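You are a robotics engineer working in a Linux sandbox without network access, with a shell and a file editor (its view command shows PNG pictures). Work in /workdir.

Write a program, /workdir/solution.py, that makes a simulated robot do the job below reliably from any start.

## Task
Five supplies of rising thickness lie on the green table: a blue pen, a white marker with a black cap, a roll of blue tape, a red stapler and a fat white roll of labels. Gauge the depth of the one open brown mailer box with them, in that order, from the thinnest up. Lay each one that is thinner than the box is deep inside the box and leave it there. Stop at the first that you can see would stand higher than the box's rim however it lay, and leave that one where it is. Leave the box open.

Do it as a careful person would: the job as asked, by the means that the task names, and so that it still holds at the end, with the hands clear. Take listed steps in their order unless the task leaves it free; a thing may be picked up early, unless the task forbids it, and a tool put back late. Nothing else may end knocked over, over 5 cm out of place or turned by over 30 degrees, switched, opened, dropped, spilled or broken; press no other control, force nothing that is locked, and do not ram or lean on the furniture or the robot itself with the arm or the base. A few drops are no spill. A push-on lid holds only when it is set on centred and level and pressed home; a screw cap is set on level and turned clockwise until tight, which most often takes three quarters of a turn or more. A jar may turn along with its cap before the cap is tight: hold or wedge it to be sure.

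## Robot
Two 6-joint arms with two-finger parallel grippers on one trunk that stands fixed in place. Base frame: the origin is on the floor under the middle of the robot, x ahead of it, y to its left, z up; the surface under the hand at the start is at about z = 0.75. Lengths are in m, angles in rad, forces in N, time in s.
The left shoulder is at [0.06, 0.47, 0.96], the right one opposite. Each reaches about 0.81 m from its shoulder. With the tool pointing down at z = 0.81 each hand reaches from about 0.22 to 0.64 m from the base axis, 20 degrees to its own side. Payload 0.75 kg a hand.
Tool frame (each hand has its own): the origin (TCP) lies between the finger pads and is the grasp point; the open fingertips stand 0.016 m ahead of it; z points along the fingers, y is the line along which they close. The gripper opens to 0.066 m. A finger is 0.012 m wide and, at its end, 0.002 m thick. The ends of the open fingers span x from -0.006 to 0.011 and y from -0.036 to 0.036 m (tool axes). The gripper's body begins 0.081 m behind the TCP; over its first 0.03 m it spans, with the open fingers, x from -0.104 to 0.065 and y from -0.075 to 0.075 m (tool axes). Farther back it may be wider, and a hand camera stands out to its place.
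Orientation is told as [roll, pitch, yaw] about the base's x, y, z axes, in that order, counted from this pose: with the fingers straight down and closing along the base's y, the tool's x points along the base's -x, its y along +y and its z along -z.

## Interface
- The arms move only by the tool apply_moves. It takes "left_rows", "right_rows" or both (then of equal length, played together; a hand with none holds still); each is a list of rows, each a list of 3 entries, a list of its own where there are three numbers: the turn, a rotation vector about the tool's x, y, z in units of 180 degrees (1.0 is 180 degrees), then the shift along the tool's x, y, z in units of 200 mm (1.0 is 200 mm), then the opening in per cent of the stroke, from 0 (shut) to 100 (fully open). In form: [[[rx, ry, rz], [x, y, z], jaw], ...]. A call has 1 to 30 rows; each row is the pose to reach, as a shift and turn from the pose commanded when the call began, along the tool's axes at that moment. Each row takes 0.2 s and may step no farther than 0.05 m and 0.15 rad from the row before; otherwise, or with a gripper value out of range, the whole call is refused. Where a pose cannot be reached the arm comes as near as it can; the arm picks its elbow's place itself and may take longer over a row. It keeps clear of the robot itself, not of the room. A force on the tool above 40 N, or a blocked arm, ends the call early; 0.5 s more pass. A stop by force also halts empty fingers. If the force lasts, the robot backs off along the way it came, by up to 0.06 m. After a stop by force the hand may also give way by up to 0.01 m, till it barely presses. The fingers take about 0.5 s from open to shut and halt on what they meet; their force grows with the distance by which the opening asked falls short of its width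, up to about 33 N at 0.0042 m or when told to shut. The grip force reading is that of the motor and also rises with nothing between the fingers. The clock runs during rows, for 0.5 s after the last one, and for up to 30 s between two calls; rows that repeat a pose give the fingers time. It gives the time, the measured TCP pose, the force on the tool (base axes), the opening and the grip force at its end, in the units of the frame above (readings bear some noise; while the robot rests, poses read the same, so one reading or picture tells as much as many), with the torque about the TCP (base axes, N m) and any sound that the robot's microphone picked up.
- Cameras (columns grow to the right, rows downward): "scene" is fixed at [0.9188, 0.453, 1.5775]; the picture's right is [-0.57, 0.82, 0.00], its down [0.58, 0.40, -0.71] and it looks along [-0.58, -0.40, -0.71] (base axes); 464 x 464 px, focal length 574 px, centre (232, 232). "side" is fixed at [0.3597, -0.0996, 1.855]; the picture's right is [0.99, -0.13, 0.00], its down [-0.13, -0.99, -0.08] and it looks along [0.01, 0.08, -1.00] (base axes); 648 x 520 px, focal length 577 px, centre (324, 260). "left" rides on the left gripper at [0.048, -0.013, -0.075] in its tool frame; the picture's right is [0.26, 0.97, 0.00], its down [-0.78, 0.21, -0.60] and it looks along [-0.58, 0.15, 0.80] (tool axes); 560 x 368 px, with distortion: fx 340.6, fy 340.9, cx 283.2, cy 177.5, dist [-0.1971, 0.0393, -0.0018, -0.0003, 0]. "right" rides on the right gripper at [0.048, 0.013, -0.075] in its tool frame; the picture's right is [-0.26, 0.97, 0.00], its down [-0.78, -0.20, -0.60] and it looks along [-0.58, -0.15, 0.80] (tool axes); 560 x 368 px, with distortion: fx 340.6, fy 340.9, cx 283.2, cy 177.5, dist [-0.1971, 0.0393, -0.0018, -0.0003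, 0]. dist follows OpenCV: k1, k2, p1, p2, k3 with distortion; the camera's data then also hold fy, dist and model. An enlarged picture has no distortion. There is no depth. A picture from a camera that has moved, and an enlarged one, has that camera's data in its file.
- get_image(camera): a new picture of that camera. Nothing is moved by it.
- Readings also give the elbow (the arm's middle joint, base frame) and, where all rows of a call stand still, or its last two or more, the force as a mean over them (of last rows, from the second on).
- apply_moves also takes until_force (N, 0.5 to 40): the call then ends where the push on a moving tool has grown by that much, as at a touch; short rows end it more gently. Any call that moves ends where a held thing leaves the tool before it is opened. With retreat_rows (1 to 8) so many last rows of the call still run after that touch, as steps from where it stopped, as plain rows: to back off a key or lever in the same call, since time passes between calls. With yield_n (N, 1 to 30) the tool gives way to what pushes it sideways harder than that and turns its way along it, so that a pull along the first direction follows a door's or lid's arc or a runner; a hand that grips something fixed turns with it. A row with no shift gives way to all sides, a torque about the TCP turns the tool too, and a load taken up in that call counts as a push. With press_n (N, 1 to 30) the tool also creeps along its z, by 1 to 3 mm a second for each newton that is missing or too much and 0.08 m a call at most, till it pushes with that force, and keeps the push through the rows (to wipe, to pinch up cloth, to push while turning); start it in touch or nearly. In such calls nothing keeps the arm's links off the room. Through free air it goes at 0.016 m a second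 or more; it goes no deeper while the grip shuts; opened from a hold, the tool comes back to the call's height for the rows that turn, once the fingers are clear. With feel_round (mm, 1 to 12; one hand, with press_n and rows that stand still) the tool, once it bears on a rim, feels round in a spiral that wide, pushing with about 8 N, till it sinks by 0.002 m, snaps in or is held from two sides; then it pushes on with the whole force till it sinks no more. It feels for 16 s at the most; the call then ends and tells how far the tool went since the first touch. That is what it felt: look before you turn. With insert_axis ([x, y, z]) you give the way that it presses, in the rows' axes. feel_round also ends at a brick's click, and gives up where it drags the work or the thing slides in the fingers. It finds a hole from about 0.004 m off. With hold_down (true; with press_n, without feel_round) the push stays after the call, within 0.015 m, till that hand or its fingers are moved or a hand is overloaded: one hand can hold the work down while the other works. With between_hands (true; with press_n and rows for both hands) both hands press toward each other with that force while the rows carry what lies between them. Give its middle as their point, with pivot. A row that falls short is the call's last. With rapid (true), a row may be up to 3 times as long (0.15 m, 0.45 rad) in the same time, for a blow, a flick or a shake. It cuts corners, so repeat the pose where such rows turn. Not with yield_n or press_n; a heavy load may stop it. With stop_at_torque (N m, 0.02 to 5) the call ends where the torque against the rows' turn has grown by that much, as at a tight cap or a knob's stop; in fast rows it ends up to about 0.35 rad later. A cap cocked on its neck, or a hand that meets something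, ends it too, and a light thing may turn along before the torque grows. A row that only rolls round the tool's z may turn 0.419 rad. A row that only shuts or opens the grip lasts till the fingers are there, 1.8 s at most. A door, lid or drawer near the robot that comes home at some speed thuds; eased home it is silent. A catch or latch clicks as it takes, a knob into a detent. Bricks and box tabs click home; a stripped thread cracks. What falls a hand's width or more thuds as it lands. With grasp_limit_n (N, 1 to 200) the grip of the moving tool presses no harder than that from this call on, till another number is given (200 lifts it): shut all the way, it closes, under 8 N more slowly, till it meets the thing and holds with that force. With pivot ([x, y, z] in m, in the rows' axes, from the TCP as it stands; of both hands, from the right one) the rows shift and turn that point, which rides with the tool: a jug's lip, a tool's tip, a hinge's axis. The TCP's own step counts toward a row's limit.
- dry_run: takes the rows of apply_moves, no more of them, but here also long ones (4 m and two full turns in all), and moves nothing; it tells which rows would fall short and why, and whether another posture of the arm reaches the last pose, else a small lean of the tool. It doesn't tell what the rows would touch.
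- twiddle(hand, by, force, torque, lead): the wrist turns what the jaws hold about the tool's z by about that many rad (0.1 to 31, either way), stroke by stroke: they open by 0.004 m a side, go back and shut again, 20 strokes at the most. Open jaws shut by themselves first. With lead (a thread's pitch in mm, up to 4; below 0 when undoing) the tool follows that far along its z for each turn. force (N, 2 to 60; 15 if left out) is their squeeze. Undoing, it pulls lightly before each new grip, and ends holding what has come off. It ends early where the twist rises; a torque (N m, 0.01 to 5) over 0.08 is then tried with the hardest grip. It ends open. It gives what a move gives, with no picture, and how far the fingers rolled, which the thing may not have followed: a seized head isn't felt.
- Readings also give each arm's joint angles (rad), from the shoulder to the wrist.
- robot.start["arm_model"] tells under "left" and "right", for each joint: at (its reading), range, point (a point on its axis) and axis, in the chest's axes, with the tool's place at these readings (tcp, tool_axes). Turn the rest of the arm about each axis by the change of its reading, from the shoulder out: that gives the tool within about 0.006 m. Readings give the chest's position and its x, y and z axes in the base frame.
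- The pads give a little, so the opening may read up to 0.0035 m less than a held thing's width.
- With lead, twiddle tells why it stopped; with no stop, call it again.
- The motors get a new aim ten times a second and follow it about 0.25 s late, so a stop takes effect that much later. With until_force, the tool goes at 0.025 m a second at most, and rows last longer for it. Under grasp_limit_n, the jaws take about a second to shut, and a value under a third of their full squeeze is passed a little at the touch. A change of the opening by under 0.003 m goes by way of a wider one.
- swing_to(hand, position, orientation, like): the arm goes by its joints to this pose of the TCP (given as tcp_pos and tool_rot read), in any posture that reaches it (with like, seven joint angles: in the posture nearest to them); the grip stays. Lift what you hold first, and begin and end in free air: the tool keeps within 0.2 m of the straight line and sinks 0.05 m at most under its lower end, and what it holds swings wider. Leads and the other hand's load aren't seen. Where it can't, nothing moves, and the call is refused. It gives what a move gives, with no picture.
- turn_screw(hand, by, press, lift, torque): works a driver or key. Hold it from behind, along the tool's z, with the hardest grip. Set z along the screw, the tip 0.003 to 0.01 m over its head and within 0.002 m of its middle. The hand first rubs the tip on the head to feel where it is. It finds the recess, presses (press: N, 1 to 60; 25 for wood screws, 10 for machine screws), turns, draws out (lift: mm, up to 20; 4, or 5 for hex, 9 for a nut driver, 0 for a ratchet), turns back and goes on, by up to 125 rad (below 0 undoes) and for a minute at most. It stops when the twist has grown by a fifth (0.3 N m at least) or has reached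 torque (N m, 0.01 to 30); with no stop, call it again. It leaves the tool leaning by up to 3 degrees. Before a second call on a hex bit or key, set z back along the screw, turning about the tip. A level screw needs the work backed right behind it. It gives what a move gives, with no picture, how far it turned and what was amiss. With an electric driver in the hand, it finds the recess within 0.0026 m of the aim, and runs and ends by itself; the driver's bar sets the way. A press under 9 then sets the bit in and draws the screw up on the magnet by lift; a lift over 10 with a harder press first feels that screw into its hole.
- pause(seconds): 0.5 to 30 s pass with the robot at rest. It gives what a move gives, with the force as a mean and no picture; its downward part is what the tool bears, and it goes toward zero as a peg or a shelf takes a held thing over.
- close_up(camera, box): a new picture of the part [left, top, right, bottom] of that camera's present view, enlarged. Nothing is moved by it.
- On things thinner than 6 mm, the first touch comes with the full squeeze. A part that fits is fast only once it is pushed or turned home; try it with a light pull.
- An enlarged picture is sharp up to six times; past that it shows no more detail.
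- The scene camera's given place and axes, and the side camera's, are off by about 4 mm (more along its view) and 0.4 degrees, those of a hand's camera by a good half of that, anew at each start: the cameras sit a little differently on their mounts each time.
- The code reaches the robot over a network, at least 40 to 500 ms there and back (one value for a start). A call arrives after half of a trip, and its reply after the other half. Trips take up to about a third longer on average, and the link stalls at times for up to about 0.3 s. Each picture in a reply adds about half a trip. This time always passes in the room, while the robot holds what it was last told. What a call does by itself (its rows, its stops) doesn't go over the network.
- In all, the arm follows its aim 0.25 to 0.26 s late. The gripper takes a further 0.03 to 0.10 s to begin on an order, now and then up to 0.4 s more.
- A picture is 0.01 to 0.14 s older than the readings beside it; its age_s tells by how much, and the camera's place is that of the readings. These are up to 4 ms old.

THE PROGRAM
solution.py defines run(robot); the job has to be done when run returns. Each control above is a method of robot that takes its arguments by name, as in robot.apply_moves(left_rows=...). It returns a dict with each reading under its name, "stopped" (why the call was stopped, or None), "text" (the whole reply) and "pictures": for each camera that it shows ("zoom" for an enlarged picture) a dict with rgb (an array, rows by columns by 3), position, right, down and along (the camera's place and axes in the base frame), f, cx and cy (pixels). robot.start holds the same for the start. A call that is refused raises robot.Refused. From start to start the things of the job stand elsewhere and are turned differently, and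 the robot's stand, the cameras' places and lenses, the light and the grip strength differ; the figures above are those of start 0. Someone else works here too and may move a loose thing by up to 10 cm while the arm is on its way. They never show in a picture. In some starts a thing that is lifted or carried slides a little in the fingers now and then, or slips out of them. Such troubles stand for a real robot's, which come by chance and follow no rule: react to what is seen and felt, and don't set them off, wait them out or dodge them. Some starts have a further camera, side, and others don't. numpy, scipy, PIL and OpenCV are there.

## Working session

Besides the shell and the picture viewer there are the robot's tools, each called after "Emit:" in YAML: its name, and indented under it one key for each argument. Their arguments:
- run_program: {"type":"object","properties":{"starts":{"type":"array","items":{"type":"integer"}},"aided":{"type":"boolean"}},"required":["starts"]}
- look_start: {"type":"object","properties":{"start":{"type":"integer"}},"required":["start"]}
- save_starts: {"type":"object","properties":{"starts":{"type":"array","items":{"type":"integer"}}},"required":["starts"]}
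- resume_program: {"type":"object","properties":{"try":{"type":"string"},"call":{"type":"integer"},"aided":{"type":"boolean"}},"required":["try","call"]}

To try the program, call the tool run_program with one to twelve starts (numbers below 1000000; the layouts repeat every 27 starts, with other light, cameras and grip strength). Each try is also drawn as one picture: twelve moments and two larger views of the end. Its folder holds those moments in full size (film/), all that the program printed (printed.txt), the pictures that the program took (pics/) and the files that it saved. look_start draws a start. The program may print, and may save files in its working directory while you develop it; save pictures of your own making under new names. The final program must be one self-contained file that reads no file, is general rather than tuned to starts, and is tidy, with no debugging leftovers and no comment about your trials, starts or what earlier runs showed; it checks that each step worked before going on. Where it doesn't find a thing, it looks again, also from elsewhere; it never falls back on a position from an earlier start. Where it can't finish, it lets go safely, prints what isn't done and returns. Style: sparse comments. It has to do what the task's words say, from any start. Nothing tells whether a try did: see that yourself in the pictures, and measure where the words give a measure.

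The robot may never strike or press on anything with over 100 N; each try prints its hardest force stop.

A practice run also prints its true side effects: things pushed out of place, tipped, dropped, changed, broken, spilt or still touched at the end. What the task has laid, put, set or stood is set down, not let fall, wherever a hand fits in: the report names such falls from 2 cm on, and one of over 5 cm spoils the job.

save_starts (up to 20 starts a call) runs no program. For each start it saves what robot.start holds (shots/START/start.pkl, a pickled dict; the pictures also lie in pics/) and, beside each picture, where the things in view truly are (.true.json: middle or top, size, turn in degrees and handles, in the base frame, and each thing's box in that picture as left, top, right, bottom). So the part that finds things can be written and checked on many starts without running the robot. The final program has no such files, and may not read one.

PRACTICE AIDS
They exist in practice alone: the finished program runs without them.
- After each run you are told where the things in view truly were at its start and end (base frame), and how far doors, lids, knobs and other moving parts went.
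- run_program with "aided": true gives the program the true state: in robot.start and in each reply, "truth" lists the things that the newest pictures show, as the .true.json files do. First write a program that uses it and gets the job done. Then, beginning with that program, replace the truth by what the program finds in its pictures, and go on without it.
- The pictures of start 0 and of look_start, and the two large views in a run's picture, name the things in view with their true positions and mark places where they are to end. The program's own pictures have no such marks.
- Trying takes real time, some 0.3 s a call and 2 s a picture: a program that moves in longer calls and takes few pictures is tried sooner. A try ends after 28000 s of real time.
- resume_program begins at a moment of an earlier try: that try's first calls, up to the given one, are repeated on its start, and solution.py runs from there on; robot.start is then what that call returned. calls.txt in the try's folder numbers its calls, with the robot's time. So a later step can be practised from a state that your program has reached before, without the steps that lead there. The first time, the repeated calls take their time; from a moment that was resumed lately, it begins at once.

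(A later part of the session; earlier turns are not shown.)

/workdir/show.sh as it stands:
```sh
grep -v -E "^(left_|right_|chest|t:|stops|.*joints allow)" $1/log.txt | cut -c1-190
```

```bash
cd /workdir && sh show.sh runs/017_start25 | awk '/===== stapler/{f=1} f' | cut -c1-170 | head -120
```

```text
===== stapler
go right room [  10.   73.   31. 1012.] ends [10. 97.] len 1242 True
      [264 side t=503 cpu=158]
      [265 scene t=503 cpu=158]
box [ 0.627 -0.04 ] [101.1 112.2] 0.0791 0.53 False | err [-6. -6.] 0.1 lid 112.2
  spot tape [ 0.662 -0.121  0.     0.75 ] 1.38 | err [-7. -0.] 0 tilt 0 z [0.753, 0.778]
  spot stapler [ 0.32  -0.361  0.541  0.75 ] 1.07 | err [-6.  2.] 0 tilt 0 z [0.75, 0.782]
  spot labels [ 0.314 -0.489  0.     0.75 ] 1.15 | err [-6. -1.] 0 tilt 0 z [0.75, 0.856]
  spot marker [0.648 0.044 5.107 0.75 ] 1.42 | err [-7.  2.] -1 tilt 36 z [0.748, 0.775]
  spot pen [ 0.556 -0.01   5.264  0.75 ] 1.11 | err [-9.  3.] -0 tilt 54 z [0.749, 0.765]
   plan stapler [ 0.908  1.     0.79   0.576  0.01  -0.611  0.    -0.011  0.099  0.024 -2.915 -0.12   0.063] 5.12
   relay stapler [-0.812  0.    -0.277 -0.156 -0.001  0.164  0.     0.    -0.071  0.079 -1.628  0.     0.   ] 0.05
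go right room [  22.   38.  111. 1012.] ends [97. 22.] len 642 True
      [267 right t=513 cpu=164]
  follow stapler [ 6.5 -6.5  1.9  5.2] 0.47 0.59 | err [ 0. -4.] 2 tilt 0 z [0.75, 0.782]
   lower 14 pos [ 3.3  0.3 16.4] [2.7, 0.8, 6.2]
   lower 11 pos [ 2.9 -0.3 12.7] [1.4, 0.5, 5.9]
   lower 8 pos [2.8 0.1 9.6] [1.5, -0.5, 7.0]
   lower 5 pos [ 3.1 -0.   6.2] [2.3, 1.0, 5.5]
   lower 2 pos [ 2.8 -0.1  3.3] [1.4, -0.5, 6.3]
   lower -1 pos [ 2.9 -0.3  0.3] [0.0, 0.6, 7.7]
   lower -4 pos [ 3.3 -0.3 -0. ] [-2.5, 0.6, 19.9]
   relaxed [ 3.3 -0.1 -0. ] [-3.3, 0.4, 0.5]
  width 0.0374 short -0.0
      [278 right t=524 cpu=164]
   in hand [-0.87 -2.37 -1.17  0.02 -0.04] [-0.02  0.09  0.03  0.1   0.1   0.16  0.15  0.11  0.15  0.13  0.15  0.15  0.13  0.09  0.05]
  lay at [ 0.289  0.089 -1.628  0.75 ] sink 0.0
go right room [14. 37. 65. 21.] ends [35. 14.] len 882 True
      [281 side t=538 cpu=171]
      [282 scene t=538 cpu=171]
box [ 0.627 -0.041] [100.9 112.2] 0.079 0.53 False | err [-6. -7.] -0.1 lid 112.2
      [283 right t=538 cpu=171]
   in hand [-0.71  0.3  -4.76  0.1   0.  ] [-0.03 -0.01 -0.01  0.01  0.06  0.13  0.16  0.18  0.15  0.15 -0.06 -0.12 -0.16 -0.18 -0.18]
  swing 0.1 0.18 planned slope 0.0 | err [ 1. 13.] 1 tilt 3 z [0.848, 0.886]
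go right room [14. 35. 60. 92.] ends [14. 38.] len 96 True
   lower 14 pos [ 3.4 -2.9  8.9] [-10.8, -25.2, 2.8]
   lower 11 pos [ 3.4 -1.5  7.4] [0.0, -4.1, 2.5]
   lower 8 pos [ 3.1 -2.   3. ] [-6.7, -16.7, 2.3]
   lower 5 pos [ 2.9 -1.3  1.9] [-0.8, -3.5, 2.6]
   lower 2 pos [ 2.8 -2.2 -2.9] [-6.6, -17.2, 3.9]
   relaxed [ 3.5 -1.9 -2.7] [-3.7, -5.3, -0.3]
      [291 right t=547 cpu=172]
  before release 0.0374 | err [-2. -4.] 1 tilt 3 z [0.75, 0.789]
      [294 right t=550 cpu=172]
  follow stapler [ 3.7 -0.3  1.4  3.2] 0.52 0.52 | err [ 2. -5.] 2 tilt 0 z [0.75, 0.782]
go right room [  23.   22.   65. 1012.] ends [23. 97.] len 819 True
      [297 side t=558 cpu=172]
      [298 scene t=558 cpu=172]
box [ 0.627 -0.041] [100.9 112.2] 0.0788 0.53 False | err [-6. -7.] -0.1 lid 112.2
  spot tape [ 0.662 -0.121  0.     0.75 ] 1.39 | err [-7. -0.] 0 tilt 0 z [0.753, 0.778]
  spot stapler [0.283 0.087 4.624 0.75 ] 1.39 | err [-8. -6.] -1 tilt 0 z [0.75, 0.782]
  spot labels [ 0.315 -0.489  0.     0.75 ] 1.15 | err [-5. -1.] 0 tilt 0 z [0.75, 0.856]
  spot marker [0.648 0.044 5.107 0.75 ] 1.43 | err [-7.  2.] -1 tilt 36 z [0.748, 0.775]
  spot pen [ 0.556 -0.01   5.265  0.75 ] 1.11 | err [-9.  3.] -0 tilt 54 z [0.749, 0.765]
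   plan stapler [ 0.908 -1.     0.79   0.576  0.007 -0.617  0.    -0.     0.1    0.024 -2.923 -0.091  0.094] 3.84
go left room [  45.   39.   98. 1012.] ends [124.  61.] len 582 True
      [301 left t=570 cpu=177]
  follow stapler [ 6.3  2.9 -0.9  4. ] 0.3 0.56 | err [-2. -3.] -2 tilt 0 z [0.75, 0.782]
   lower 14 pos [ 1.6 -1.2 16. ] [-6.9, 9.8, 6.4]
   lower 11 pos [ 1.7 -2.  13.1] [-7.2, 10.1, 7.0]
   lower 8 pos [ 2.1 -2.8 10.9] [-4.9, 6.8, 7.0]
   lower 5 pos [ 2.  -2.5  7. ] [-7.2, 8.3, 6.4]
   lower 2 pos [ 2.  -2.9  4. ] [-6.0, 7.8, 6.7]
   lower -1 pos [ 2.  -3.4  1.6] [-4.4, 6.7, 6.7]
   lower -4 pos [ 2.3 -3.5 -0.8] [-3.8, 5.6, 6.7]
   relaxed [ 1.9 -3.2 -1.5] [-3.5, 3.9, -1.5]
  width 0.0349 short -0.8
      [312 left t=580 cpu=177]
   in hand [21.5  -1.75 -0.71 -0.01 -0.03] [0.04 0.1  0.1  0.13 0.12 0.13 0.13 0.12 0.09 0.18 0.19 0.19 0.19 0.17 0.18]
  lay at [ 0.604  0.019 -1.17   0.753] sink 0.007
go left room [29. 39. 18. 44.] ends [49. 29.] len 807 True
      [315 side t=592 cpu=182]
      [316 scene t=592 cpu=182]
box [ 0.627 -0.041] [100.8 112.2] 0.0788 0.45 False | err [-6. -7.] -0.2 lid 112.2
      [317 left t=592 cpu=183]
   in hand [ 1.71 -0.07 -0.22 -0.24  0.  ] [-0.2  -0.21 -0.1  -0.1  -0.02  0.07  0.07  0.05  0.05  0.04 -0.1  -0.11 -0.14 -0.14 -0.15]
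  swing -0.24 0.07 planned slope -0.09 | err [  6. -10.] -2 tilt 7 z [0.844, 0.891]
go left room [18. 40. 18. 55.] ends [29. 18.] len 201 True
   TEXT 318 stopped in row 5 (left hand): the force on the tool passed its limit at 40 N (the readings are from after the stop); the commanded pose is now the measured on
STOP t: 595.8
stopped in row 5 (left hand): the force on the tool passed its limit at 40 N (the readings are from after the stop); the commanded pose is now the measured one
Trying again: the left arm halted (stopped in row 5 (left hand): the force on the tool passed its limit at 40 N (the readings are from after the stop); the commanded pose
   plan stapler [ 0.908  0.     0.79   0.576  0.007 -0.617  0.    -0.     0.1    0.024 -2.922 -0.089  0.095] 5.31
  lay at [ 0.604  0.019 -1.169  0.753] sink 0.007
go left room [26. 91. 18. 50.] ends [26. 29.] len 162 True
   TEXT 320 stopped in row 5 (left hand): the force on the tool passed its limit at 40 N (the readings are from after the stop); the commanded pose is now the measured on
STOP t: 599.2
stopped in row 5 (left hand): the force on the tool passed its limit at 40 N (the readings are from after the stop); the commanded pose is now the measured one
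Trying again: the left arm halted (stopped in row 5 (left hand): the force on the tool passed its limit at 40 N (the readings are from after the stop); the commanded pose
   plan stapler [ 0.908  0.     0.79   0.576  0.007 -0.617  0.    -0.     0.1    0.024 -2.922 -0.089  0.095] 6.81
   relay stapler [ 0.908  0.     0.79   0.576  0.007 -0.617  0.    -0.     0.066  0.42   1.535  0.     0.   ] 0.0
  lay at [0.427 0.451 1.535 0.75 ] sink 0.0
go left room [26. 55. 34. 44.] ends [26. 66.] len 723 True
      [324 side t=614 cpu=189]
      [325 scene t=614 cpu=190]
box [ 0.627 -0.04 ] [101.  112.2] 0.0789 0.52 False | err [-6. -6.] -0.0 lid 112.2
      [326 left t=614 cpu=190]
   in hand [ 1.06  0.07 -1.58 -0.14  0.01] [-0.1  -0.13  0.01  0.09  0.17  0.17  0.22  0.23  0.13  0.13 -0.06 -0.08 -0.07 -0.07 -0.05]
  swing -0.14 0.23 planned slope 0.0 | err [ 1. 81.] -2 tilt 1 z [0.848, 0.881]
go left room [58. 35. 86. 95.] ends [66. 58.] len 108 True
   lower 14 pos [ 2.2 -1.5 13.6] [3.2, -2.0, 3.1]
   lower 11 pos [ 2.3 -0.9 10.7] [3.1, -2.1, 4.1]
   lower 8 pos [ 1.7 -0.7  7.2] [-0.1, -1.6, 2.9]
   lower 5 pos [ 1.9 -0.5  3.9] [2.2, -2.2, 4.7]
   lower 2 pos [ 1.6 -0.5  1. ] [2.0, -1.7, 4.4]
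   lower -1 pos [ 1.7 -0.2 -0.1] [-0.3, -2.0, 7.2]
   lower -4 pos [ 1.8 -0.6 -1.4] [-5.5, -1.6, 11.8]
   relaxed [ 1.8 -0.6 -1.5] [-2.3, 0.6, 1.1]
      [336 left t=624 cpu=190]
  before release 0.0349 | err [-3.  9.] -2 tilt 1 z [0.75, 0.783]
      [339 left t=628 cpu=190]
  follow stapler [ 2.5 -2.1  3.8  4. ] 0.58 0.74 | err [-1.  7.] 2 tilt 0 z [0.75, 0.782]
go left room [  46.   24.   92. 1012.] ends [ 60. 124.] len 738 True
      [341 side t=633 cpu=191]
      [342 scene t=633 cpu=191]
box [ 0.627 -0.041] [100.9 112.2] 0.0789 0.54 False | err [-6. -7.] -0.1 lid 112.2
  spot tape [ 0.662 -0.121  0.     0.75 ] 1.39 | err [-7. -0.] 0 tilt 0 z [0.753, 0.778]
  spot stapler [0.423 0.443 1.567 0.75 ] 1.26 | err [-7.  1.] -0 tilt 0 z [0.75, 0.782]
  spot labels [ 0.315 -0.489  0.     0.75 ] 1.12 | err [-5. -1.] 0 tilt 0 z [0.75, 0.856]
  spot marker [0.648 0.044 5.105 0.75 ] 1.43 | err [-7.  2.] -1 tilt 36 z [0.748, 0.775]
```

```bash
cd /workdir && grep -A20 -m2 "^STOP" runs/017_start25/log.txt | cut -c1-400 | head -60
```

```text
STOP t: 595.8
left_tcp_pos: [0.6022, 0.0301, 0.8918]
left_tool_rot: [-0.11, 0.702, 1.939]
left_contact_force: [-26.2, 17.9, -3.1]
left_torque: [-0.19, -0.15, 0.13]
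left_gripper_width: 0.0349
left_gripper_force: 33.0
left_joint angles: [0.604, 0.963, 0.0, 0.737, 0.382, 0.815, 2.409]
left_elbow: [0.29, 0.3115, 1.0818]
right_tcp_pos: [0.0517, -0.2034, 0.9709]
right_tool_rot: [-0.005, -0.007, 1.582]
right_contact_force: [-0.9, -0.3, -1.4]
right_torque: [0.24, 0.06, -0.03]
right_gripper_width: 0.0561
right_gripper_force: 0.2
right_joint angles: [1.606, -0.26, 0.0, 2.15, -0.005, 1.244, 0.026]
right_elbow: [0.0605, -0.4892, 1.2643]
left joints allow a turn about the tool's z of: [5.411, -0.524]
chest position: [-0.0002, -0.0001, 0.9601]
chest axes: [[1.0, 0.0, 0.0], [0.0, 1.0, 0.0], [0.0, 0.0, 1.0]]
stops so far: 1, the hardest at 40 N
--
STOP t: 599.2
left_tcp_pos: [0.6113, 0.038, 0.8932]
left_tool_rot: [-0.091, 0.73, 2.014]
left_contact_force: [-28.9, 17.3, -2.7]
left_torque: [-0.16, -0.1, 0.14]
left_gripper_width: 0.0349
left_gripper_force: 32.9
left_joint angles: [0.59, 0.951, 0.0, 0.77, 0.389, 0.768, 2.447]
left_elbow: [0.2935, 0.3132, 1.0874]
right_tcp_pos: [0.0517, -0.2034, 0.971]
right_tool_rot: [-0.005, -0.007, 1.582]
right_contact_force: [1.0, -1.0, -1.1]
right_torque: [0.2, 0.07, 0.01]
right_gripper_width: 0.0561
right_gripper_force: 0.0
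right_joint angles: [1.606, -0.26, 0.0, 2.15, -0.005, 1.244, 0.026]
right_elbow: [0.0605, -0.4892, 1.2643]
left joints allow a turn about the tool's z of: [5.411, -0.524]
chest position: [-0.0002, -0.0001, 0.9601]
chest axes: [[1.0, 0.0, -0.0001], [0.0, 1.0, 0.0], [0.0001, 0.0, 1.0]]
stops so far: 2, the hardest at 40 N
```

```bash
cd /workdir && cat t_force.py; ls runs/017_start25 | head -20; head -20 runs/017_start25/calls.txt | cut -c1-250; for r in 3 25; do echo == $r; grep -A18 "^STOP" runs/017_start$r/log.txt | grep -E "contact_force|joint angles" | paste - - - - | awk '{print}' | sed 's/_contact_force//g; s/_joint angles//g' | cut -c1-220; done
```

```text
from lib import *
import re
rows=[]
for run in sorted(glob.glob('runs/01[2-9]_*')+glob.glob('runs/0[2-9]*')):
    f=run+'/log.txt' if os.path.exists(run+'/log.txt') else run+'/printed.txt'
    L=open(f).read().split('\n'); F=[]
    for i,l in enumerate(L):
        if 'lay at' in l: F=[]
        if l.startswith('   lower') or 'relaxed' in l: F.append(norm(np.array(eval(l[l.rindex('['):]))))
        if 'before release' in l:
            m=re.search(r'\[(\d+) (left|right)',L[i-1])
            if not m: continue
            d=pickle.load(open(f'{run}/r{int(m.group(1)):03d}_{m.group(2)}.pkl','rb')); q=joints_of(d,m.group(2)); rows.append((q[2],max(F)))
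        if l.startswith('stopped in') and 'force' in l:
            h='left' if 'left hand' in l else 'right'
            for k in range(i,i-25,-1):
                if L[k].startswith(h+'_joint angles'): print(run,h,L[k].split(':')[1], [x for x in L[k-7:k] if x.startswith(h+'_tcp')]); break
A=np.array(rows)
for lo,hi in ((.5,.66),(.66,.7),(.7,.75),(.75,.8),(.8,.85),(.85,.9),(.9,1.),(1,1.3),(1.3,3)):
    f=A[(A[:,0]>lo)&(A[:,0]<=hi),1]
    if len(f): print(lo,hi,len(f),np.sort(f)[::-1][:8].round(),np.median(f).round())
calls.txt
film
film.png
log.txt
pics
printed.txt
r000_start.pkl
r005_side.pkl
r006_scene.pkl
r008_right.pkl
r021_right.pkl
r024_side.pkl
r025_scene.pkl
r026_right.pkl
r036_right.pkl
r039_right.pkl
r041_side.pkl
r042_scene.pkl
r044_left.pkl
r056_left.pkl
1 8.3 s swing_to
2 14.4 s apply_moves
3 16.8 s swing_to
4 21.0 s apply_moves
5 21.2 s get_image
6 21.5 s get_image
7 39.7 s apply_moves
8 39.9 s get_image
9 41.1 s apply_moves
10 42.1 s apply_moves
11 43.0 s apply_moves
12 43.9 s apply_moves
13 44.7 s apply_moves
14 45.6 s apply_moves
15 46.5 s apply_moves
16 47.4 s apply_moves
17 48.2 s apply_moves
18 49.1 s apply_moves
19 50.0 s apply_moves
20 51.4 s apply_moves
== 3
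left: [0.4, -3.2, 2.4]	left: [1.613, -0.265, 0.0, 2.142, -0.005, 1.26, 0.042]	right: [-29.1, -14.4, -2.8]	right: [0.468, 0.99, 0.0, 0.63, 0.62, 0.85, -0.539]
left: [0.6, 3.4, -1.9]	left: [1.613, -0.265, 0.0, 2.14, -0.005, 1.264, 0.042]	right: [-30.2, -15.1, -2.3]	right: [0.473, 0.998, 0.0, 0.62, 0.611, 0.855, -0.536]
left: [-0.7, 0.7, -0.1]	left: [1.613, -0.265, 0.0, 2.138, -0.005, 1.265, 0.042]	right: [-22.0, -11.1, -1.1]	right: [0.473, 0.997, 0.0, 0.635, 0.611, 0.85, -0.534]
left: [0.1, 0.2, 0.1]	left: [1.613, -0.264, 0.0, 2.138, -0.005, 1.265, 0.042]	right: [-5.6, -2.2, 0.0]	right: [0.471, 0.986, 0.0, 0.653, 0.623, 0.824, -0.515]
left: [-0.3, 1.0, 0.5]	left: [1.613, -0.264, 0.0, 2.138, -0.005, 1.265, 0.042]	right: [-21.5, -10.1, -2.4]	right: [0.469, 0.974, 0.0, 0.675, 0.632, 0.801, -0.487]
left: [1.5, 0.5, 0.5]	left: [1.613, -0.264, 0.0, 2.138, -0.005, 1.265, 0.042]	right: [-29.1, -13.6, -2.6]	right: [0.457, 0.96, 0.0, 0.691, 0.677, 0.735, -0.454]
left: [-0.3, -0.9, -0.1]	left: [1.613, -0.262, 0.0, 2.138, -0.005, 1.265, 0.042]	right: [-3.1, -7.3, -0.4]	right: [1.176, 0.649, 0.0, 0.956, 0.176, 1.154, 2.169]
left: [-0.1, -3.0, 2.7]	left: [1.609, -0.265, 0.0, 2.145, -0.002, 1.262, 0.028]	right: [-23.5, -9.2, -1.5]	right: [0.429, 0.993, 0.0, 0.752, 0.684, 0.539, -0.75]
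left: [0.2, -1.4, 1.4]	left: [1.609, -0.265, 0.0, 2.145, -0.003, 1.262, 0.028]	right: [0.3, 0.1, -1.0]	right: [0.422, 1.007, 0.0, 0.764, 0.679, 0.548, -0.763]
left: [0.0, 3.2, -3.3]	left: [1.609, -0.265, 0.0, 2.145, -0.003, 1.264, 0.028]	right: [-20.9, -7.9, -0.3]	right: [0.415, 1.018, 0.0, 0.768, 0.661, 0.562, -0.747]
left: [-0.5, 1.5, -0.9]	left: [1.609, -0.265, 0.0, 2.142, -0.003, 1.265, 0.028]	right: [-27.2, -10.4, -0.6]	right: [0.414, 1.035, 0.0, 0.761, 0.623, 0.572, -0.677]
left: [0.8, 1.3, -0.3]	left: [1.609, -0.265, 0.0, 2.142, -0.003, 1.265, 0.028]	right: [2.5, 1.4, -1.4]	right: [0.417, 1.049, 0.0, 0.756, 0.649, 0.571, -0.698]
left: [1.0, 1.0, 0.4]	left: [1.609, -0.265, 0.0, 2.142, -0.003, 1.265, 0.028]	right: [-17.4, -6.4, 0.4]	right: [0.417, 1.063, 0.0, 0.749, 0.609, 0.578, -0.609]
left: [-0.6, 0.1, 0.0]	left: [1.609, -0.264, 0.0, 2.142, -0.003, 1.265, 0.028]	right: [-9.7, -3.9, -0.8]	right: [0.417, 1.075, 0.0, 0.756, 0.614, 0.578, -0.611]
left: [0.5, 1.1, 0.6]	left: [1.609, -0.264, 0.0, 2.142, -0.003, 1.267, 0.028]	right: [-14.7, -4.6, 0.8]	right: [0.426, 1.075, 0.0, 0.745, 0.642, 0.562, -0.581]
left: [0.1, 0.9, -0.3]	left: [1.609, -0.264, 0.0, 2.142, -0.003, 1.267, 0.028]	right: [14.8, 6.3, -1.1]	right: [0.426, 1.091, 0.0, 0.738, 0.654, 0.562, -0.578]
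left: [0.2, -0.1, 0.2]	left: [1.609, -0.264, 0.0, 2.142, -0.003, 1.267, 0.028]	right: [-3.6, -0.6, -0.7]	right: [0.424, 1.1, 0.0, 0.742, 0.668, 0.562, -0.578]
left: [-0.5, 0.1, -0.1]	left: [1.609, -0.264, 0.0, 2.142, -0.003, 1.267, 0.028]	right: [-3.6, 0.3, 0.3]	right: [0.424, 1.094, 0.0, 0.747, 0.646, 0.583, -0.557]
left: [0.1, 0.8, 0.4]	left: [1.609, -0.264, 0.0, 2.142, -0.003, 1.267, 0.028]	right: [-18.8, -7.4, 0.4]	right: [0.428, 1.098, 0.0, 0.724, 0.698, 0.538, -0.559]
left: [-0.2, 0.2, 0.3]	left: [1.609, -0.264, 0.0, 2.142, -0.003, 1.267, 0.028]	right: [-19.7, -7.8, 0.3]	right: [0.428, 1.119, 0.0, 0.744, 0.712, 0.534, -0.557]
left: [0.0, 0.3, -0.7]	left: [1.609, -0.264, 0.0, 2.142, -0.003, 1.267, 0.028]	right: [-12.9, -4.4, 0.1]	right: [0.426, 1.107, 0.0, 0.73, 0.663, 0.581, -0.499]
left: [-0.6, 0.5, 0.2]	left: [1.609, -0.264, 0.0, 2.142, -0.003, 1.267, 0.028]	right: [-0.4, -0.2, -1.5]	right: [0.428, 1.105, 0.0, 0.716, 0.613, 0.62, -0.442]
left: [0.1, -0.3, 0.4]	left: [1.609, -0.264, 0.0, 2.142, -0.003, 1.267, 0.028]	right: [-16.6, -5.1, -0.3]	right: [0.426, 1.096, 0.0, 0.702, 0.599, 0.609, -0.326]
== 25
left: [-26.2, 17.9, -3.1]	left: [0.604, 0.963, 0.0, 0.737, 0.382, 0.815, 2.409]	right: [-0.9, -0.3, -1.4]	right: [1.606, -0.26, 0.0, 2.15, -0.005, 1.244, 0.026]
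left: [-28.9, 17.3, -2.7]	left: [0.59, 0.951, 0.0, 0.77, 0.389, 0.768, 2.447]	right: [1.0, -1.0, -1.1]	right: [1.606, -0.26, 0.0, 2.15, -0.005, 1.244, 0.026]
left: [-26.9, 18.4, -1.7]	left: [0.609, 0.96, 0.0, 0.747, 0.454, 0.721, -0.637]	right: [-0.3, 0.5, 0.6]	right: [1.606, -0.26, 0.0, 2.15, -0.007, 1.246, 0.026]
left: [-23.4, 15.1, -2.5]	left: [0.604, 0.963, 0.0, 0.773, 0.419, 0.719, -0.599]	right: [-0.4, -0.4, 0.1]	right: [1.606, -0.26, 0.0, 2.15, -0.007, 1.246, 0.026]
left: [-27.9, 18.7, -2.9]	left: [0.59, 0.937, 0.0, 0.799, 0.414, 0.674, -0.602]	right: [0.9, -0.1, 0.2]	right: [1.606, -0.26, 0.0, 2.15, -0.007, 1.246, 0.026]
left: [-9.2, 6.4, -0.8]	left: [0.583, 0.949, 0.0, 0.827, 0.431, 0.672, -0.635]	right: [-0.7, 0.2, -0.3]	right: [1.606, -0.26, 0.0, 2.15, -0.007, 1.246, 0.026]
left: [-19.9, 13.1, -3.3]	left: [0.585, 0.972, 0.0, 0.688, 0.426, 0.937, 2.569]	right: [0.0, 0.0, 1.0]	right: [1.606, -0.26, 0.0, 2.15, -0.007, 1.246, 0.026]
left: [-24.9, 16.2, -2.7]	left: [0.581, 0.974, 0.0, 0.716, 0.426, 0.915, 2.567]	right: [0.0, 0.4, -0.2]	right: [1.606, -0.26, 0.0, 2.15, -0.007, 1.246, 0.026]
left: [-28.8, 18.6, -3.3]	left: [0.569, 0.96, 0.0, 0.737, 0.421, 0.897, 2.583]	right: [-0.2, -0.6, 0.4]	right: [1.606, -0.26, 0.0, 2.15, -0.007, 1.246, 0.026]
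```

```bash
cd /workdir && sh show.sh runs/017_start3 | grep -v -E "^   lower|^      \[|  spot|TEXT|^STOP|^stopped" | cut -c1-170 | head -150
```

```text
box [ 0.674 -0.006] [ 89.  112.2] 0.0799 0.55 True | err [4. 0.] -0.0 lid 112.2
The box is 80 mm deep: it takes the pen, marker, tape, stapler.
===== pen
go left room [ -12.  127.   89. 1012.] ends [-12.  99.] len 441 True
go right room [ -10.  123.   78. 1012.] ends [-10. 101.] len 495 True
box [ 0.674 -0.005] [ 88.7 112.3] 0.0788 0.57 False | err [4. 1.] -0.3 lid 112.2
   plan stapler [-0.943 -0.212  0.654  0.345 -0.02   0.475  0.    -0.002 -0.108  0.013  2.448  0.536 -0.068] 8.85
   plan tape [ 0.918 -0.495  0.779 -0.889  0.    -0.371 -1.26   0.023  0.128  0.012 -2.734 -0.499  0.484] 9.82
   plan marker [ 0.64   0.486  0.983  0.    -0.045 -0.203  0.     0.078  0.126  0.027  1.412  0.8    0.6  ] 13.88
   plan pen [-0.318  0.156  0.316  0.    -0.05   0.25   0.     0.035 -0.093  0.044  2.555  0.593 -0.218] 13.69
   plan stapler [-0.82  -0.04   0.282  0.07  -0.017  0.469  0.    -0.005 -0.111  0.004  2.396  0.594 -0.083] 8.82
   plan tape [ 0.918 -1.     0.779 -0.889  0.    -0.213 -1.515 -0.085  0.129  0.009 -2.697 -0.695  0.493] 11.59
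   plan marker [ 0.64   1.     0.983  0.    -0.045 -0.203  0.     0.078  0.126  0.027  1.412  0.8    0.6  ] 13.88
   plan pen [-0.318  1.     0.316  0.    -0.05   0.258  0.    -0.054 -0.096  0.04   2.493  0.592 -0.23 ] 12.73
   relay pen [ 1.     0.    -0.608  0.    -0.002 -0.085  0.     0.    -0.038  0.006 -1.883  0.     0.   ] 0.01
go left room [  40.   40.  111. 1012.] ends [98. 40.] len 534 True
  follow pen [-4.3 -7.3 -1.7 -1.2] 0.71 0.71 | err [0. 0.] -2 tilt 0 z [0.75, 0.76]
   relaxed [ 2.4 -5.1  1.3] [-6.4, 7.9, -1.5]
  width 0.009 short 1.2
   in hand [ 1.79  1.73 -0.33  0.    0.02] [0.09 0.26 0.36 0.36 0.36 0.36 0.39 0.41 0.41 0.41 0.4  0.32 0.19 0.06 0.06]
  lay at [ 0.32  -0.001 -1.883  0.75 ] sink 0.0
go left room [44. 40. 88. 92.] ends [44. 46.] len 288 True
box [ 0.675 -0.005] [ 88.8 112.3] 0.0786 0.56 False | err [5. 1.] -0.2 lid 112.2
   in hand [-0.47  0.49  4.76  0.02 -0.  ] [0.16 0.15 0.13 0.18 0.18 0.24 0.34 0.37 0.35 0.28 0.16 0.02 0.11 0.14 0.23]
  swing 0.02 0.37 planned slope 0.0 | err [-1. -6.] -3 tilt 4 z [0.845, 0.859]
go left room [46. 35. 88. 82.] ends [46. 72.] len 69 True
   relaxed [ 0.  -1.8  2. ] [-6.1, 9.9, -1.2]
  before release 0.0089 | err [-1. -5.] -2 tilt 4 z [0.75, 0.761]
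  follow pen [ 2.2  1.3 -0.8  0.6] 0.67 0.71 | err [ 1. -4.] -3 tilt 0 z [0.75, 0.76]
go left room [  48.   25.   91. 1012.] ends [74. 98.] len 693 True
box [ 0.675 -0.005] [ 88.8 112.3] 0.0791 0.57 False | err [5. 1.] -0.2 lid 112.2
   plan stapler [-0.82  -1.     0.282  0.07  -0.014  0.474  0.     0.    -0.114  0.006  2.376  0.566 -0.079] 9.21
   plan tape [ 0.918 -1.     0.779 -0.889  0.    -0.258 -1.402 -0.     0.125  0.007 -2.735 -0.669  0.549] 11.2
   plan marker [ 0.64   1.     0.983  0.    -0.045 -0.203  0.     0.078  0.126  0.027  1.412  0.8    0.6  ] 13.94
   plan pen [-0.318 -1.     0.316  0.    -0.05   0.244  0.     0.003 -0.098  0.041  2.479  0.596 -0.231] 11.72
go right room [  47.   40.   96. 1012.] ends [101.  65.] len 732 True
  follow pen [-2.5 -6.7 -1.6 -0.8] 0.29 0.29 | err [ 2. -0.] -1 tilt 0 z [0.75, 0.76]
   relaxed [3.5 2.2 6.7] [-6.4, -11.2, 0.7]
  width 0.0101 short 6.5
   in hand [ 7.42 -3.57  0.69 -0.   -0.02] [0.09 0.15 0.17 0.15 0.23 0.21 0.2  0.3  0.29 0.26 0.29 0.21 0.16 0.11 0.09]
  lay at [ 0.632 -0.08  -2.408  0.753] sink 0.038
go right room [15. 33.  3. 31.] ends [63. 15.] len 1659 True
box [ 0.672 -0.004] [ 88.4 112.2] 0.0797 0.52 False | err [2. 2.] -0.6 lid 112.3
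   in hand [ 3.39  0.15  1.19 -0.29  0.  ] [-0.07 -0.06  0.07  0.11  0.14  0.17  0.16  0.14  0.15  0.12  0.08  0.05  0.05  0.05 -0.02]
  swing -0.29 0.17 planned slope 0.6 | err [18.  2.] -1 tilt 59 z [0.819, 0.919]
go right room [ 3. 33.  3. 37.] ends [15.  3.] len 297 True
Trying again: the right arm halted (stopped in row 3 (right hand): the force on the tool passed its limit at 40 N (the readings are from after the stop); the commanded po
   plan pen [-0.318  0.     0.316  0.    -0.05   0.244  0.     0.003 -0.097  0.04   2.482  0.595 -0.229] 13.09
  lay at [ 0.632 -0.08  -2.404  0.753] sink 0.038
go right room [11. 95.  1. 43.] ends [15. 15.] len 27 True
box [ 0.672 -0.004] [ 88.4 112.2] 0.0794 0.53 False | err [2. 2.] -0.6 lid 112.3
   in hand [ 3.8   0.08  1.45 -0.36 -0.  ] [-0.05  0.    0.02  0.08  0.15  0.16  0.16  0.15  0.15  0.09  0.04  0.04  0.05  0.05 -0.01]
  swing -0.36 0.16 planned slope 0.6 | err [18.  1.] -2 tilt 59 z [0.823, 0.922]
go right room [ 3. 33.  1. 38.] ends [15.  3.] len 285 True
Trying again: the right arm halted (stopped in row 5 (right hand): the force on the tool passed its limit at 40 N (the readings are from after the stop); the commanded po
   plan pen [-0.318  0.     0.316  0.    -0.05   0.244  0.     0.003 -0.097  0.04   2.482  0.595 -0.229] 14.59
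   relay pen [-0.318  0.     0.316  0.    -0.05   0.244  0.     0.003 -0.039  0.063 -1.391  0.     0.   ] 0.01
  lay at [ 0.327  0.03  -1.391  0.75 ] sink 0.0
go right room [15. 93.  4. 12.] ends [15. 47.] len 1416 True
Trying again: the right arm halted (stopped in row 5 (right hand): the force on the tool passed its limit at 40 N (the readings are from after the stop); the commanded po
   relay pen [-0.318  0.     0.316  0.    -0.05   0.244  0.     0.003 -0.066 -0.071  1.529  0.     0.   ] 0.01
  lay at [ 0.295 -0.037  1.529  0.75 ] sink 0.0
go right room [13. 78.  7. 20.] ends [13. 73.] len 1581 True
Trying again: the right arm halted (stopped in row 6 (right hand): the force on the tool passed its limit at 40 N (the readings are from after the stop); the commanded po
   plan pen [-0.318  0.     0.316  0.    -0.05   0.244  0.     0.003 -0.097  0.04   2.476  0.597 -0.236] 14.6
   relay pen [-0.318  0.     0.316  0.    -0.05   0.244  0.     0.003 -0.048 -0.033 -0.148  0.     0.   ] 0.01
  lay at [ 0.346 -0.038 -0.148  0.75 ] sink 0.0
go right room [14. 96. 11. -1.] ends [14. 29.] len 993 True
Trying again: the right arm halted (stopped in row 6 (right hand): the force on the tool passed its limit at 40 N (the readings are from after the stop); the commanded po
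   plan pen [-0.318  0.     0.316  0.    -0.05   0.244  0.     0.003 -0.096  0.041  2.483  0.598 -0.24 ] 14.61
   relay pen [-0.318  0.     0.316  0.    -0.05   0.244  0.     0.003 -0.021 -0.026 -2.202  0.     0.   ] 0.01
  lay at [ 0.319 -0.054 -2.202  0.75 ] sink 0.0
go right room [15. 71. 15. 20.] ends [15. 29.] len 1341 True
Trying again: the right arm halted (stopped in row 8 (right hand): the force on the tool passed its limit at 40 N (the readings are from after the stop); the commanded po
   relay pen [-0.318  0.     0.316  0.    -0.05   0.244  0.     0.003 -0.022  0.015  2.187  0.     0.   ] 0.01
  lay at [0.318 0.042 2.187 0.75 ] sink 0.0
go right room [ 16. 103.  18.  -3.] ends [23. 16.] len 1110 True
box [ 0.675 -0.005] [ 88.8 112.3] 0.0798 0.56 False | err [5. 1.] -0.2 lid 112.3
   in hand [ 7.19 -0.34 -0.03 -0.3   0.  ] [-0.11 -0.11 -0.07  0.05  0.07  0.12  0.12  0.1   0.1   0.07 -0.01  0.05  0.06  0.05  0.02]
  swing -0.3 0.12 planned slope 0.0 | err [  0. -12.] 1 tilt 45 z [0.8, 0.865]
go right room [16. 33. 28. 48.] ends [16. 44.] len 93 True
   relaxed [1.3 2.9 5.1] [-1.2, -2.4, 1.1]
  before release 0.0087 | err [  0. -18.] -1 tilt 41 z [0.75, 0.767]
  follow pen [-10.1  10.7  -0.6  -2.5] 0.16 0.29 | err [-10.  -8.] -1 tilt 36 z [0.748, 0.763]
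go right room [  43.   24.   48. 1012.] ends [ 45. 101.] len 858 True
box [ 0.675 -0.005] [ 88.7 112.3] 0.08 0.57 False | err [5. 1.] -0.3 lid 112.3
   plan stapler [-0.82  -1.     0.282  0.07  -0.019  0.479  0.     0.03  -0.113  0.002  2.372  0.588 -0.081] 9.65
   plan tape [ 0.918 -1.     0.779 -0.889  0.    -0.226 -1.042 -0.004  0.127  0.008 -2.715 -0.693  0.512] 11.15
   plan marker [ 0.64   1.     0.983  0.    -0.045 -0.189  0.     0.088  0.126  0.026  1.403  0.8    0.588] 13.92
   plan pen [-0.318 -1.     0.316  0.    -0.05   0.128  0.    -0.023 -0.094  0.045  2.334  0.649 -0.426] 14.98
go right room [  34.   40.   34. 1012.] ends [101.  34.] len 876 True
  follow pen [-18.2 -10.6   1.9   0.1] 0.22 0.39 | err [-13.  -7.] 1 tilt 36 z [0.748, 0.763]
   relaxed [-1.8 -2.3  3.2] [9.4, 18.7, 2.1]
  width 0.0087 short 3.2
   in hand [-1.01 -2.09 -0.6   0.01 -0.02] [0.05 0.11 0.12 0.12 0.16 0.18 0.2  0.19 0.2  0.12 0.17 0.14 0.14 0.04 0.06]
  lay at [ 0.621 -0.068 -2.705  0.753] sink 0.038
go right room [20. 42. -1. 16.] ends [50. 20.] len 1257 True
Trying again: the right arm halted (stopped in row 8 (right hand): the held thing left the tool; the commanded pose is now the measured one).
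go right room [  48.  177.   70. 1012.] ends [ 68. 101.] len 699 True
box [ 0.675 -0.005] [ 88.7 112.3] 0.0786 0.57 False | err [5. 1.] -0.3 lid 112.3
   plan stapler [-0.82  -1.     0.282  0.07  -0.019  0.479  0.     0.03  -0.113  0.002  2.372  0.588 -0.081] 10.01
   plan tape [ 0.918 -1.     0.779 -0.889  0.    -0.219 -1.002 -0.001  0.127  0.008 -2.715 -0.699  0.516] 11.14
   plan marker [ 0.64   1.     0.983  0.    -0.045 -0.189  0.     0.088  0.126  0.026  1.403  0.8    0.588] 13.92
   plan pen [ 0.574  0.32  -0.148  0.     0.05   0.162  0.    -0.047  0.128  0.022 -1.721 -0.787 -0.619] 15.58
   relay pen [ 0.133  0.     0.185  0.     0.    -0.002  0.    -0.    -0.051  0.159  1.261  0.     0.   ] 0.0
go left room [  46.   40.  111. 1012.] ends [98. 65.] len 534 True
  follow pen [ -3.5 -12.   -2.7  -2.4] 0.72 0.89 | err [ 1. -4.] -2 tilt 90 z [0.75, 0.762]
   relaxed [-2.   2.5  1.6] [-2.4, 2.8, -4.5]
  width 0.0087 short 1.4
   in hand [-0.73  1.77 -0.14  0.02 -0.  ] [-0.    0.19  0.19  0.19  0.26  0.27  0.55  0.56  0.51  0.51  0.2   0.2   0.15  0.14  0.06]
  lay at [0.309 0.159 1.261 0.75 ] sink 0.0
go left room [61. 40. 89. 93.] ends [61. 65.] len 192 True
box [ 0.675 -0.005] [ 88.7 112.3] 0.0789 0.57 False | err [5. 1.] -0.3 lid 112.3
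   in hand [-0.71 -0.24  0.73 -0.   -0.  ] [0.17 0.22 0.23 0.3  0.3  0.44 0.52 0.53 0.52 0.39 0.18 0.13 0.27 0.25 0.12]
  swing -0.0 0.53 planned slope 0.0 | err [ 0. -4.] -3 tilt 93 z [0.849, 0.864]
go left room [65. 34. 89. 84.] ends [65. 69.] len 90 True
   relaxed [0.4 3.2 1.5] [-5.6, 6.7, -3.2]
  before release 0.0087 | err [-1. -5.] -2 tilt 93 z [0.75, 0.763]
  follow pen [ 1.7  0.6  1.3 -0.8] 0.7 0.86 | err [-0. -4.] -0 tilt 90 z [0.75, 0.762]
go left room [  47.   24.   93. 1012.] ends [65. 98.] len 540 True
box [ 0.674 -0.005] [ 88.7 112.3] 0.0788 0.57 False | err [4. 1.] -0.3 lid 112.3
   plan stapler [-0.82  -1.     0.282  0.07  -0.016  0.44   0.     0.001 -0.113  0.007  2.375  0.6   -0.1  ] 9.08
   plan tape [ 0.918 -1.     0.779 -0.889  0.    -0.219 -1.002 -0.001  0.127  0.008 -2.715 -0.699  0.516] 12.9
   plan marker [ 0.64   1.     0.983  0.    -0.045 -0.189  0.     0.088  0.126  0.026  1.403  0.8    0.588] 15.68
   plan pen [ 0.574 -1.    -0.148  0.     0.05   0.059  0.     0.01   0.128  0.023 -1.772 -0.706 -0.563] 14.46
go left room [  47.   40.   87. 1012.] ends [98. 77.] len 600 True
  follow pen [-5.9 -7.3  2.1 -2.1] 0.2 0.21 | err [-1. -0.] 4 tilt 90 z [0.75, 0.762]
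   relaxed [0.9 1.6 0.6] [-6.2, 4.6, -3.8]
  width 0.0076 short 0.2
   in hand [ 2.73  2.87  0.74  0.   -0.01] [-0.14 -0.09 -0.08 -0.09  0.02  0.3   0.3   0.29  0.3   0.3   0.28  0.29  0.02 -0.11 -0.12]
  lay at [0.654 0.084 0.204 0.753] sink 0.038
go left room [12. 39. 34. 15.] ends [82. 12.] len 846 True
box [ 0.676 -0.007] [ 88.8 112.4] 0.0787 0.46 False | err [ 6. -1.] -0.2 lid 112.3
   in hand [ 3.06  0.34 -1.19 -0.27 -0.  ] [-0.06 -0.07 -0.03  0.21  0.23  0.27  0.27  0.24  0.19  0.24  0.14  0.01 -0.02 -0.04 -0.05]
  swing -0.27 0.27 planned slope -0.71 | err [  0. -56.] -1 tilt 123 z [0.849, 0.94]
go left room [-0. 37. 34. 15.] ends [12. -0.] len 354 True
   relaxed [-1.2  2.2 -4.1] [15.6, -7.1, -2.5]
  before release 0.0076 | err [20.  4.] -1 tilt 123 z [0.748, 0.836]
  follow pen [-2.   6.1 -6.9 -2.2] 0.12 0.14 | err [9. 7.] -7 tilt 144 z [0.751, 0.766]
===== marker
go left room [   7.   75.   27. 1012.] ends [ 7. 98.] len 1182 True
box [ 0.675 -0.005] [ 88.7 112.4] 0.0788 0.58 False | err [5. 1.] -0.3 lid 112.4
   plan stapler [-0.82  -1.     0.282  0.07  -0.016  0.44   0.     0.001 -0.113  0.007  2.375  0.6   -0.1  ] 9.09
   plan tape [ 0.918 -1.     0.779 -0.889  0.    -0.219 -1.002 -0.001  0.127  0.008 -2.715 -0.699  0.516] 12.92
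   plan marker [ 0.64   1.     0.983  0.    -0.045 -0.189  0.     0.088  0.126  0.026  1.403  0.8    0.588] 15.7
   relay marker [-0.217  0.    -0.108  0.     0.003  0.394  0.     0.    -0.061  0.105 -1.621  0.     0.   ] 0.07
go right room [  51.   41.   88. 1012.] ends [101.  51.] len 612 True
  follow marker [ -8.3 -14.4  -2.1   5.1] 0.59 0.65 | err [ -4. -10.] -5 tilt 0 z [0.75, 0.768]
   relaxed [ 3.6  1.9 -2.7] [-0.3, 0.5, -1.7]
  width 0.0155 short -2.5
```

```bash
cd /workdir && python t_force.py | tail -9; sh show.sh runs/017_start3 | awk '/===== stapler/{f=1} f' | grep -v -E "^   lower|  spot|^STOP|^stopped" | cut -c1-170 | head -60; cat src/x_exp3.py | head -60
```

```text
0.5 0.66 3 [28. 22. 12.] 22.0
0.66 0.7 8 [29. 27. 18. 15. 14. 14. 12.  8.] 15.0
0.7 0.75 21 [39. 33. 31. 31. 30. 29. 28. 27.] 24.0
0.75 0.8 29 [37. 36. 34. 34. 33. 33. 32. 31.] 28.0
0.8 0.85 19 [35. 35. 32. 31. 30. 29. 28. 28.] 25.0
0.85 0.9 35 [33. 33. 32. 31. 31. 30. 30. 30.] 27.0
0.9 1.0 8 [29. 28. 22. 22. 21. 17. 15. 14.] 22.0
1 1.3 18 [28. 26. 26. 26. 25. 23. 20. 20.] 19.0
1.3 3 34 [27. 25. 22. 21. 20. 20. 19. 18.] 16.0
===== stapler
go left room [   7.   42.   31. 1012.] ends [ 7. 98.] len 1272 True
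      [286 side t=578 cpu=184]
      [287 scene t=578 cpu=184]
box [ 0.674 -0.005] [ 88.7 112.5] 0.0793 0.58 False | err [4. 1.] -0.3 lid 112.7
   plan stapler [-0.82  -1.     0.282  0.07  -0.016  0.44   0.     0.001 -0.113  0.007  2.375  0.6   -0.1  ] 9.14
go right room [  50.   37.   74. 1012.] ends [95. 57.] len 459 True
      [289 right t=586 cpu=189]
  follow stapler [-29.   -9.2  -7.6  -4.9] 0.2 0.34 | err [-26.  -3.] 173 tilt 0 z [0.75, 0.782]
Trying again: the stapler has moved.
go right room [  51.   32.   74. 1012.] ends [57. 95.] len 459 True
      [291 side t=591 cpu=189]
      [292 scene t=591 cpu=189]
box [ 0.674 -0.005] [ 88.7 112.5] 0.0795 0.58 False | err [4. 1.] -0.3 lid 112.7
   plan stapler [-0.564 -0.003  0.222  0.497 -0.02   0.47   0.     0.001 -0.113  0.005  2.372  0.59  -0.1  ] 8.98
go right room [  51.   37.   73. 1012.] ends [95. 57.] len 465 True
      [294 right t=600 cpu=193]
  follow stapler [-27.6  -1.9 -16.4  -2. ] 0.19 0.3 | err [-25.   4.] 165 tilt 0 z [0.75, 0.782]
   relaxed [-0.4  3.3 -3.3] [-3.0, -9.0, -1.6]
  width 0.0327 short -3.1
      [305 right t=611 cpu=193]
   in hand [ 2.41  1.24  0.43 -0.   -0.01] [-0.1  -0.11 -0.09  0.02  0.01  0.02  0.02  0.02  0.02  0.    0.   -0.   -0.   -0.02 -0.1 ]
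  lay at [ 0.71  -0.072 -2.43   0.753] sink 0.037
go right room [26. 28. 21. 38.] ends [35. 38.] len 1131 True
      [309 side t=628 cpu=200]
      [310 scene t=628 cpu=200]
box [ 0.671 -0.003] [ 88.4 112.5] 0.0802 0.48 False | err [1. 3.] -0.6 lid 112.7
      [311 right t=628 cpu=201]
   in hand [-8.07 -0.24 -1.54  0.5   0.01] [-0.09 -0.04 -0.06 -0.05 -0.   -0.04  0.01  0.07  0.15  0.16  0.16 -0.03 -0.01 -0.12 -0.12]
  swing 0.5 0.16 planned slope 0.59 | err [-11. -24.] 177 tilt 5 z [0.863, 0.909]
go right room [13. 45. 21. 44.] ends [38. 13.] len 228 True
   TEXT 312 stopped in row 5 (right hand): the force on the tool passed its limit at 40 N (the readings are from after the stop); the commanded pose is now the measured o
Trying again: the right arm halted (stopped in row 5 (right hand): the force on the tool passed its limit at 40 N (the readings are from after the stop); the commanded po
   plan stapler [-0.564  0.     0.222  0.497 -0.02   0.47   0.     0.001 -0.113  0.004  2.372  0.6   -0.1  ] 10.45
  lay at [ 0.711 -0.071 -2.431  0.753] sink 0.037
go right room [20. 82. 20. 35.] ends [20. 38.] len 186 True
   TEXT 314 stopped in row 5 (right hand): the force on the tool passed its limit at 40 N (the readings are from after the stop); the commanded pose is now the measured o
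Trying again: the right arm halted (stopped in row 5 (right hand): the force on the tool passed its limit at 40 N (the readings are from after the stop); the commanded po
   plan stapler [-0.564  0.     0.222  0.497 -0.02   0.47   0.     0.001 -0.113  0.004  2.372  0.6   -0.1  ] 11.95
   relay stapler [-0.564  0.     0.222  0.497 -0.02   0.47   0.     0.001 -0.056 -0.254 -1.573  0.     0.   ] 0.0
  lay at [ 0.304 -0.244 -1.573  0.75 ] sink 0.0
go right room [ 6. 34. 33. 26.] ends [ 6. 72.] len 870 True
   TEXT 316 stopped in row 9 (right hand): the force on the tool passed its limit at 40 N (the readings are from after the stop); the commanded pose is now the measured o
Trying again: the right arm halted (stopped in row 9 (right hand): the force on the tool passed its limit at 40 N (the readings are from after the stop); the commanded po
   relay stapler [-0.564  0.     0.222  0.497 -0.02   0.47   0.     0.001  0.014 -0.239  2.399  0.     0.   ] 0.0
  lay at [ 0.381 -0.245  2.399  0.75 ] sink 0.0
go right room [-3. 37. 31. 21.] ends [-3. 40.] len 1005 True
   TEXT 318 stopped in row 11 (right hand): the force on the tool passed its limit at 40 N (the readings are from after the stop); the commanded pose is now the measured 
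Trying again: the right arm halted (stopped in row 11 (right hand): the force on the tool passed its limit at 40 N (the readings are from after the stop); the commanded p
   plan stapler [-0.564  0.     0.222  0.497 -0.02   0.47   0.     0.001 -0.113  0.005  2.375  0.59  -0.1  ] 11.97
   relay stapler [-0.564  0.     0.222  0.497 -0.02   0.47   0.     0.001 -0.016 -0.129 -1.194  0.     0.   ] 0.0
  lay at [ 0.341 -0.12  -1.194  0.75 ] sink 0.0
go right room [-10.  45.  30.  19.] ends [-10.   9.] len 1005 True
   TEXT 320 stopped in row 11 (right hand): the force on the tool passed its limit at 40 N (the readings are from after the stop); the commanded pose is now the measured 
Trying again: the right arm halted (stopped in row 11 (right hand): the force on the tool passed its limit at 40 N (the readings are from after the stop); the commanded p
   plan stapler [-0.564  0.     0.222  0.497 -0.02   0.47   0.     0.001 -0.113  0.003  2.37   0.598 -0.1  ] 11.96
   relay stapler [-0.564  0.     0.222  0.497 -0.02   0.47   0.     0.001 -0.048 -0.191  1.447  0.     0.   ] 0.0
  lay at [ 0.311 -0.2    1.447  0.75 ] sink 0.0
go right room [-9. 43. 31. 20.] ends [-9. 41.] len 1716 True
   TEXT 322 stopped in row 10 (right hand): the force on the tool passed its limit at 40 N (the readings are from after the stop); the commanded pose is now the measured 

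import pickle
class Arm:
    def __init__(s,robot,hand):
        s.robot,s.hand=robot,hand; s.r=robot.start; s.aim=pose_of(s.r,hand); s.jaw=100
    def sync(s,pose):
        s.r=s.robot.swing_to(hand=s.hand,position=pose[0].tolist(),orientation=Rotation.from_matrix(pose[1]@DOWN).as_euler('xyz').tolist(),like=s.r[s.hand+'_joint angles']); s.aim=pose
    def poses(s,P,R,**kw):
        for i in range(0,len(P),30):
            p0,R0=s.aim
            rows=[[(rotvec(R0.T@b)/math.pi).tolist(),((a-p0)@R0/.2).tolist(),s.jaw] for a,b in zip(P[i:i+30],R[i:i+30])]
            s.r=s.robot.apply_moves(**{s.hand+'_rows':rows},**kw); s.aim=P[i:i+30][-1],R[i:i+30][-1]
            if s.r['stopped']: print('STOP',s.r['text']); return
    def follow(s,path):
        q=resample(path,.003); P,R=forward(s.hand,q)
        t=np.r_[0,np.cumsum(np.maximum(norm(np.diff(P,axis=0))/.035,norm(rotvec(np.swapaxes(R[:-1],1,2)@R[1:]))/.125))]
        k=np.minimum(np.searchsorted(t,np.linspace(0,t[-1],int(t[-1])+2)[1:]),len(t)-1)
        for i in range(0,len(k),20): s.poses(P[k[i:i+20]],R[k[i:i+20]])
def run(robot):
    rng=np.random.default_rng(1); W=World(); from_truth(W,robot.start['truth']); log=[]; zooms=[]
    A={h:Arm(robot,h) for h in SIDE}
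    park={h:inverse(h,np.array([0.05,0.2*SIDE[h],0.97]),turn(2,-SIDE[h]*1.57)@DOWN)[0] for h in SIDE}
    for h in SIDE: W.set_arm(h,joints_of(robot.start,h))
    def go(h,q):
        a=A[h]; P=route(Space(W,h),inverse(h,*a.aim)[0],q,rng); a.follow(P); W.set_arm(h,q)
    for h in SIDE:
        a=A[h]; print('start',a.aim[0]); t=a.r['t']; a.sync(a.aim); print('synced',pose_of(a.r,h)[0],a.r['t']-t); go(h,park[h])
    p=robot.start['pictures']['side']; H,Wd=p['rgb'].shape[:2]
    zooms.append(robot.get_image(camera='side')['pictures']['side'])
    for x in(0,Wd//2):
        for y in(0,H//2): zooms.append(robot.close_up(camera='side',box=[x,y,x+Wd//2,y+H//2])['pictures']['zoom'])
    for h in SIDE:
        a=A[h]; n=0
        while n<12:
            p=np.array([rng.uniform(.3,.55),SIDE[h]*rng.uniform(-.05,.35),rng.uniform(.84,.92)])
            R=turn(2,rng.uniform(-2.5,2.5))@turn(0,rng.uniform(-.3,.3))@turn(1,rng.uniform(-.7,.6))@DOWN
            c=p+R@[-.06,0,.04]
            q,ok=inverse(h,p,R)
            if not ok or Space(W,h).clearance(q)[0]<.04 or W.box.inset(c)>-.09 or c[0]<.28 or c[0]>.45: continue
            n+=1; go(h,q); r0=a.r; r=robot.pause(seconds=.5)
            log.append((h,q,{k:v for k,v in r0.items() if k!='truth'},{k:v for k,v in r.items() if k!='truth'},robot.get_image(camera=h)['pictures'][h]))
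        for k,(xy,uf) in enumerate([((.3,.17*SIDE[h]),4),((.36,.17*SIDE[h]),8)]):
            R=DOWN; p=np.array([*xy,.80]); go(h,inverse(h,p,R)[0]); print('above',h,pose_of(a.r,h)[0],a.r[h+'_contact_force'])
            if k==0:
                for z in np.arange(.795,.744,-.005):
                    a.poses([np.array([*xy,z])],[R]); print(' step',round(z,3),pose_of(a.r,h)[0],a.r[h+'_contact_force'],a.r[h+'_tool_rot'])
                a.poses([np.array([*xy,.78]),p],[R,R])
            else:
                a.poses([np.array([*xy,z]) for z in np.arange(.795,.74,-.005)],[R]*11,until_force=uf); print(' touch',pose_of(a.r,h)[0],a.r[h+'_contact_force'])
                a.r=robot.apply_moves(**{h+'_rows':[[[0,0,0],[0,0,-.2],100]]*2}); print(' up 4cm',pose_of(a.r,h)[0]); a.sync((p,R))
        go(h,park[h])
    pickle.dump((log,zooms,robot.start['truth']),open('log.pkl','wb'))
```

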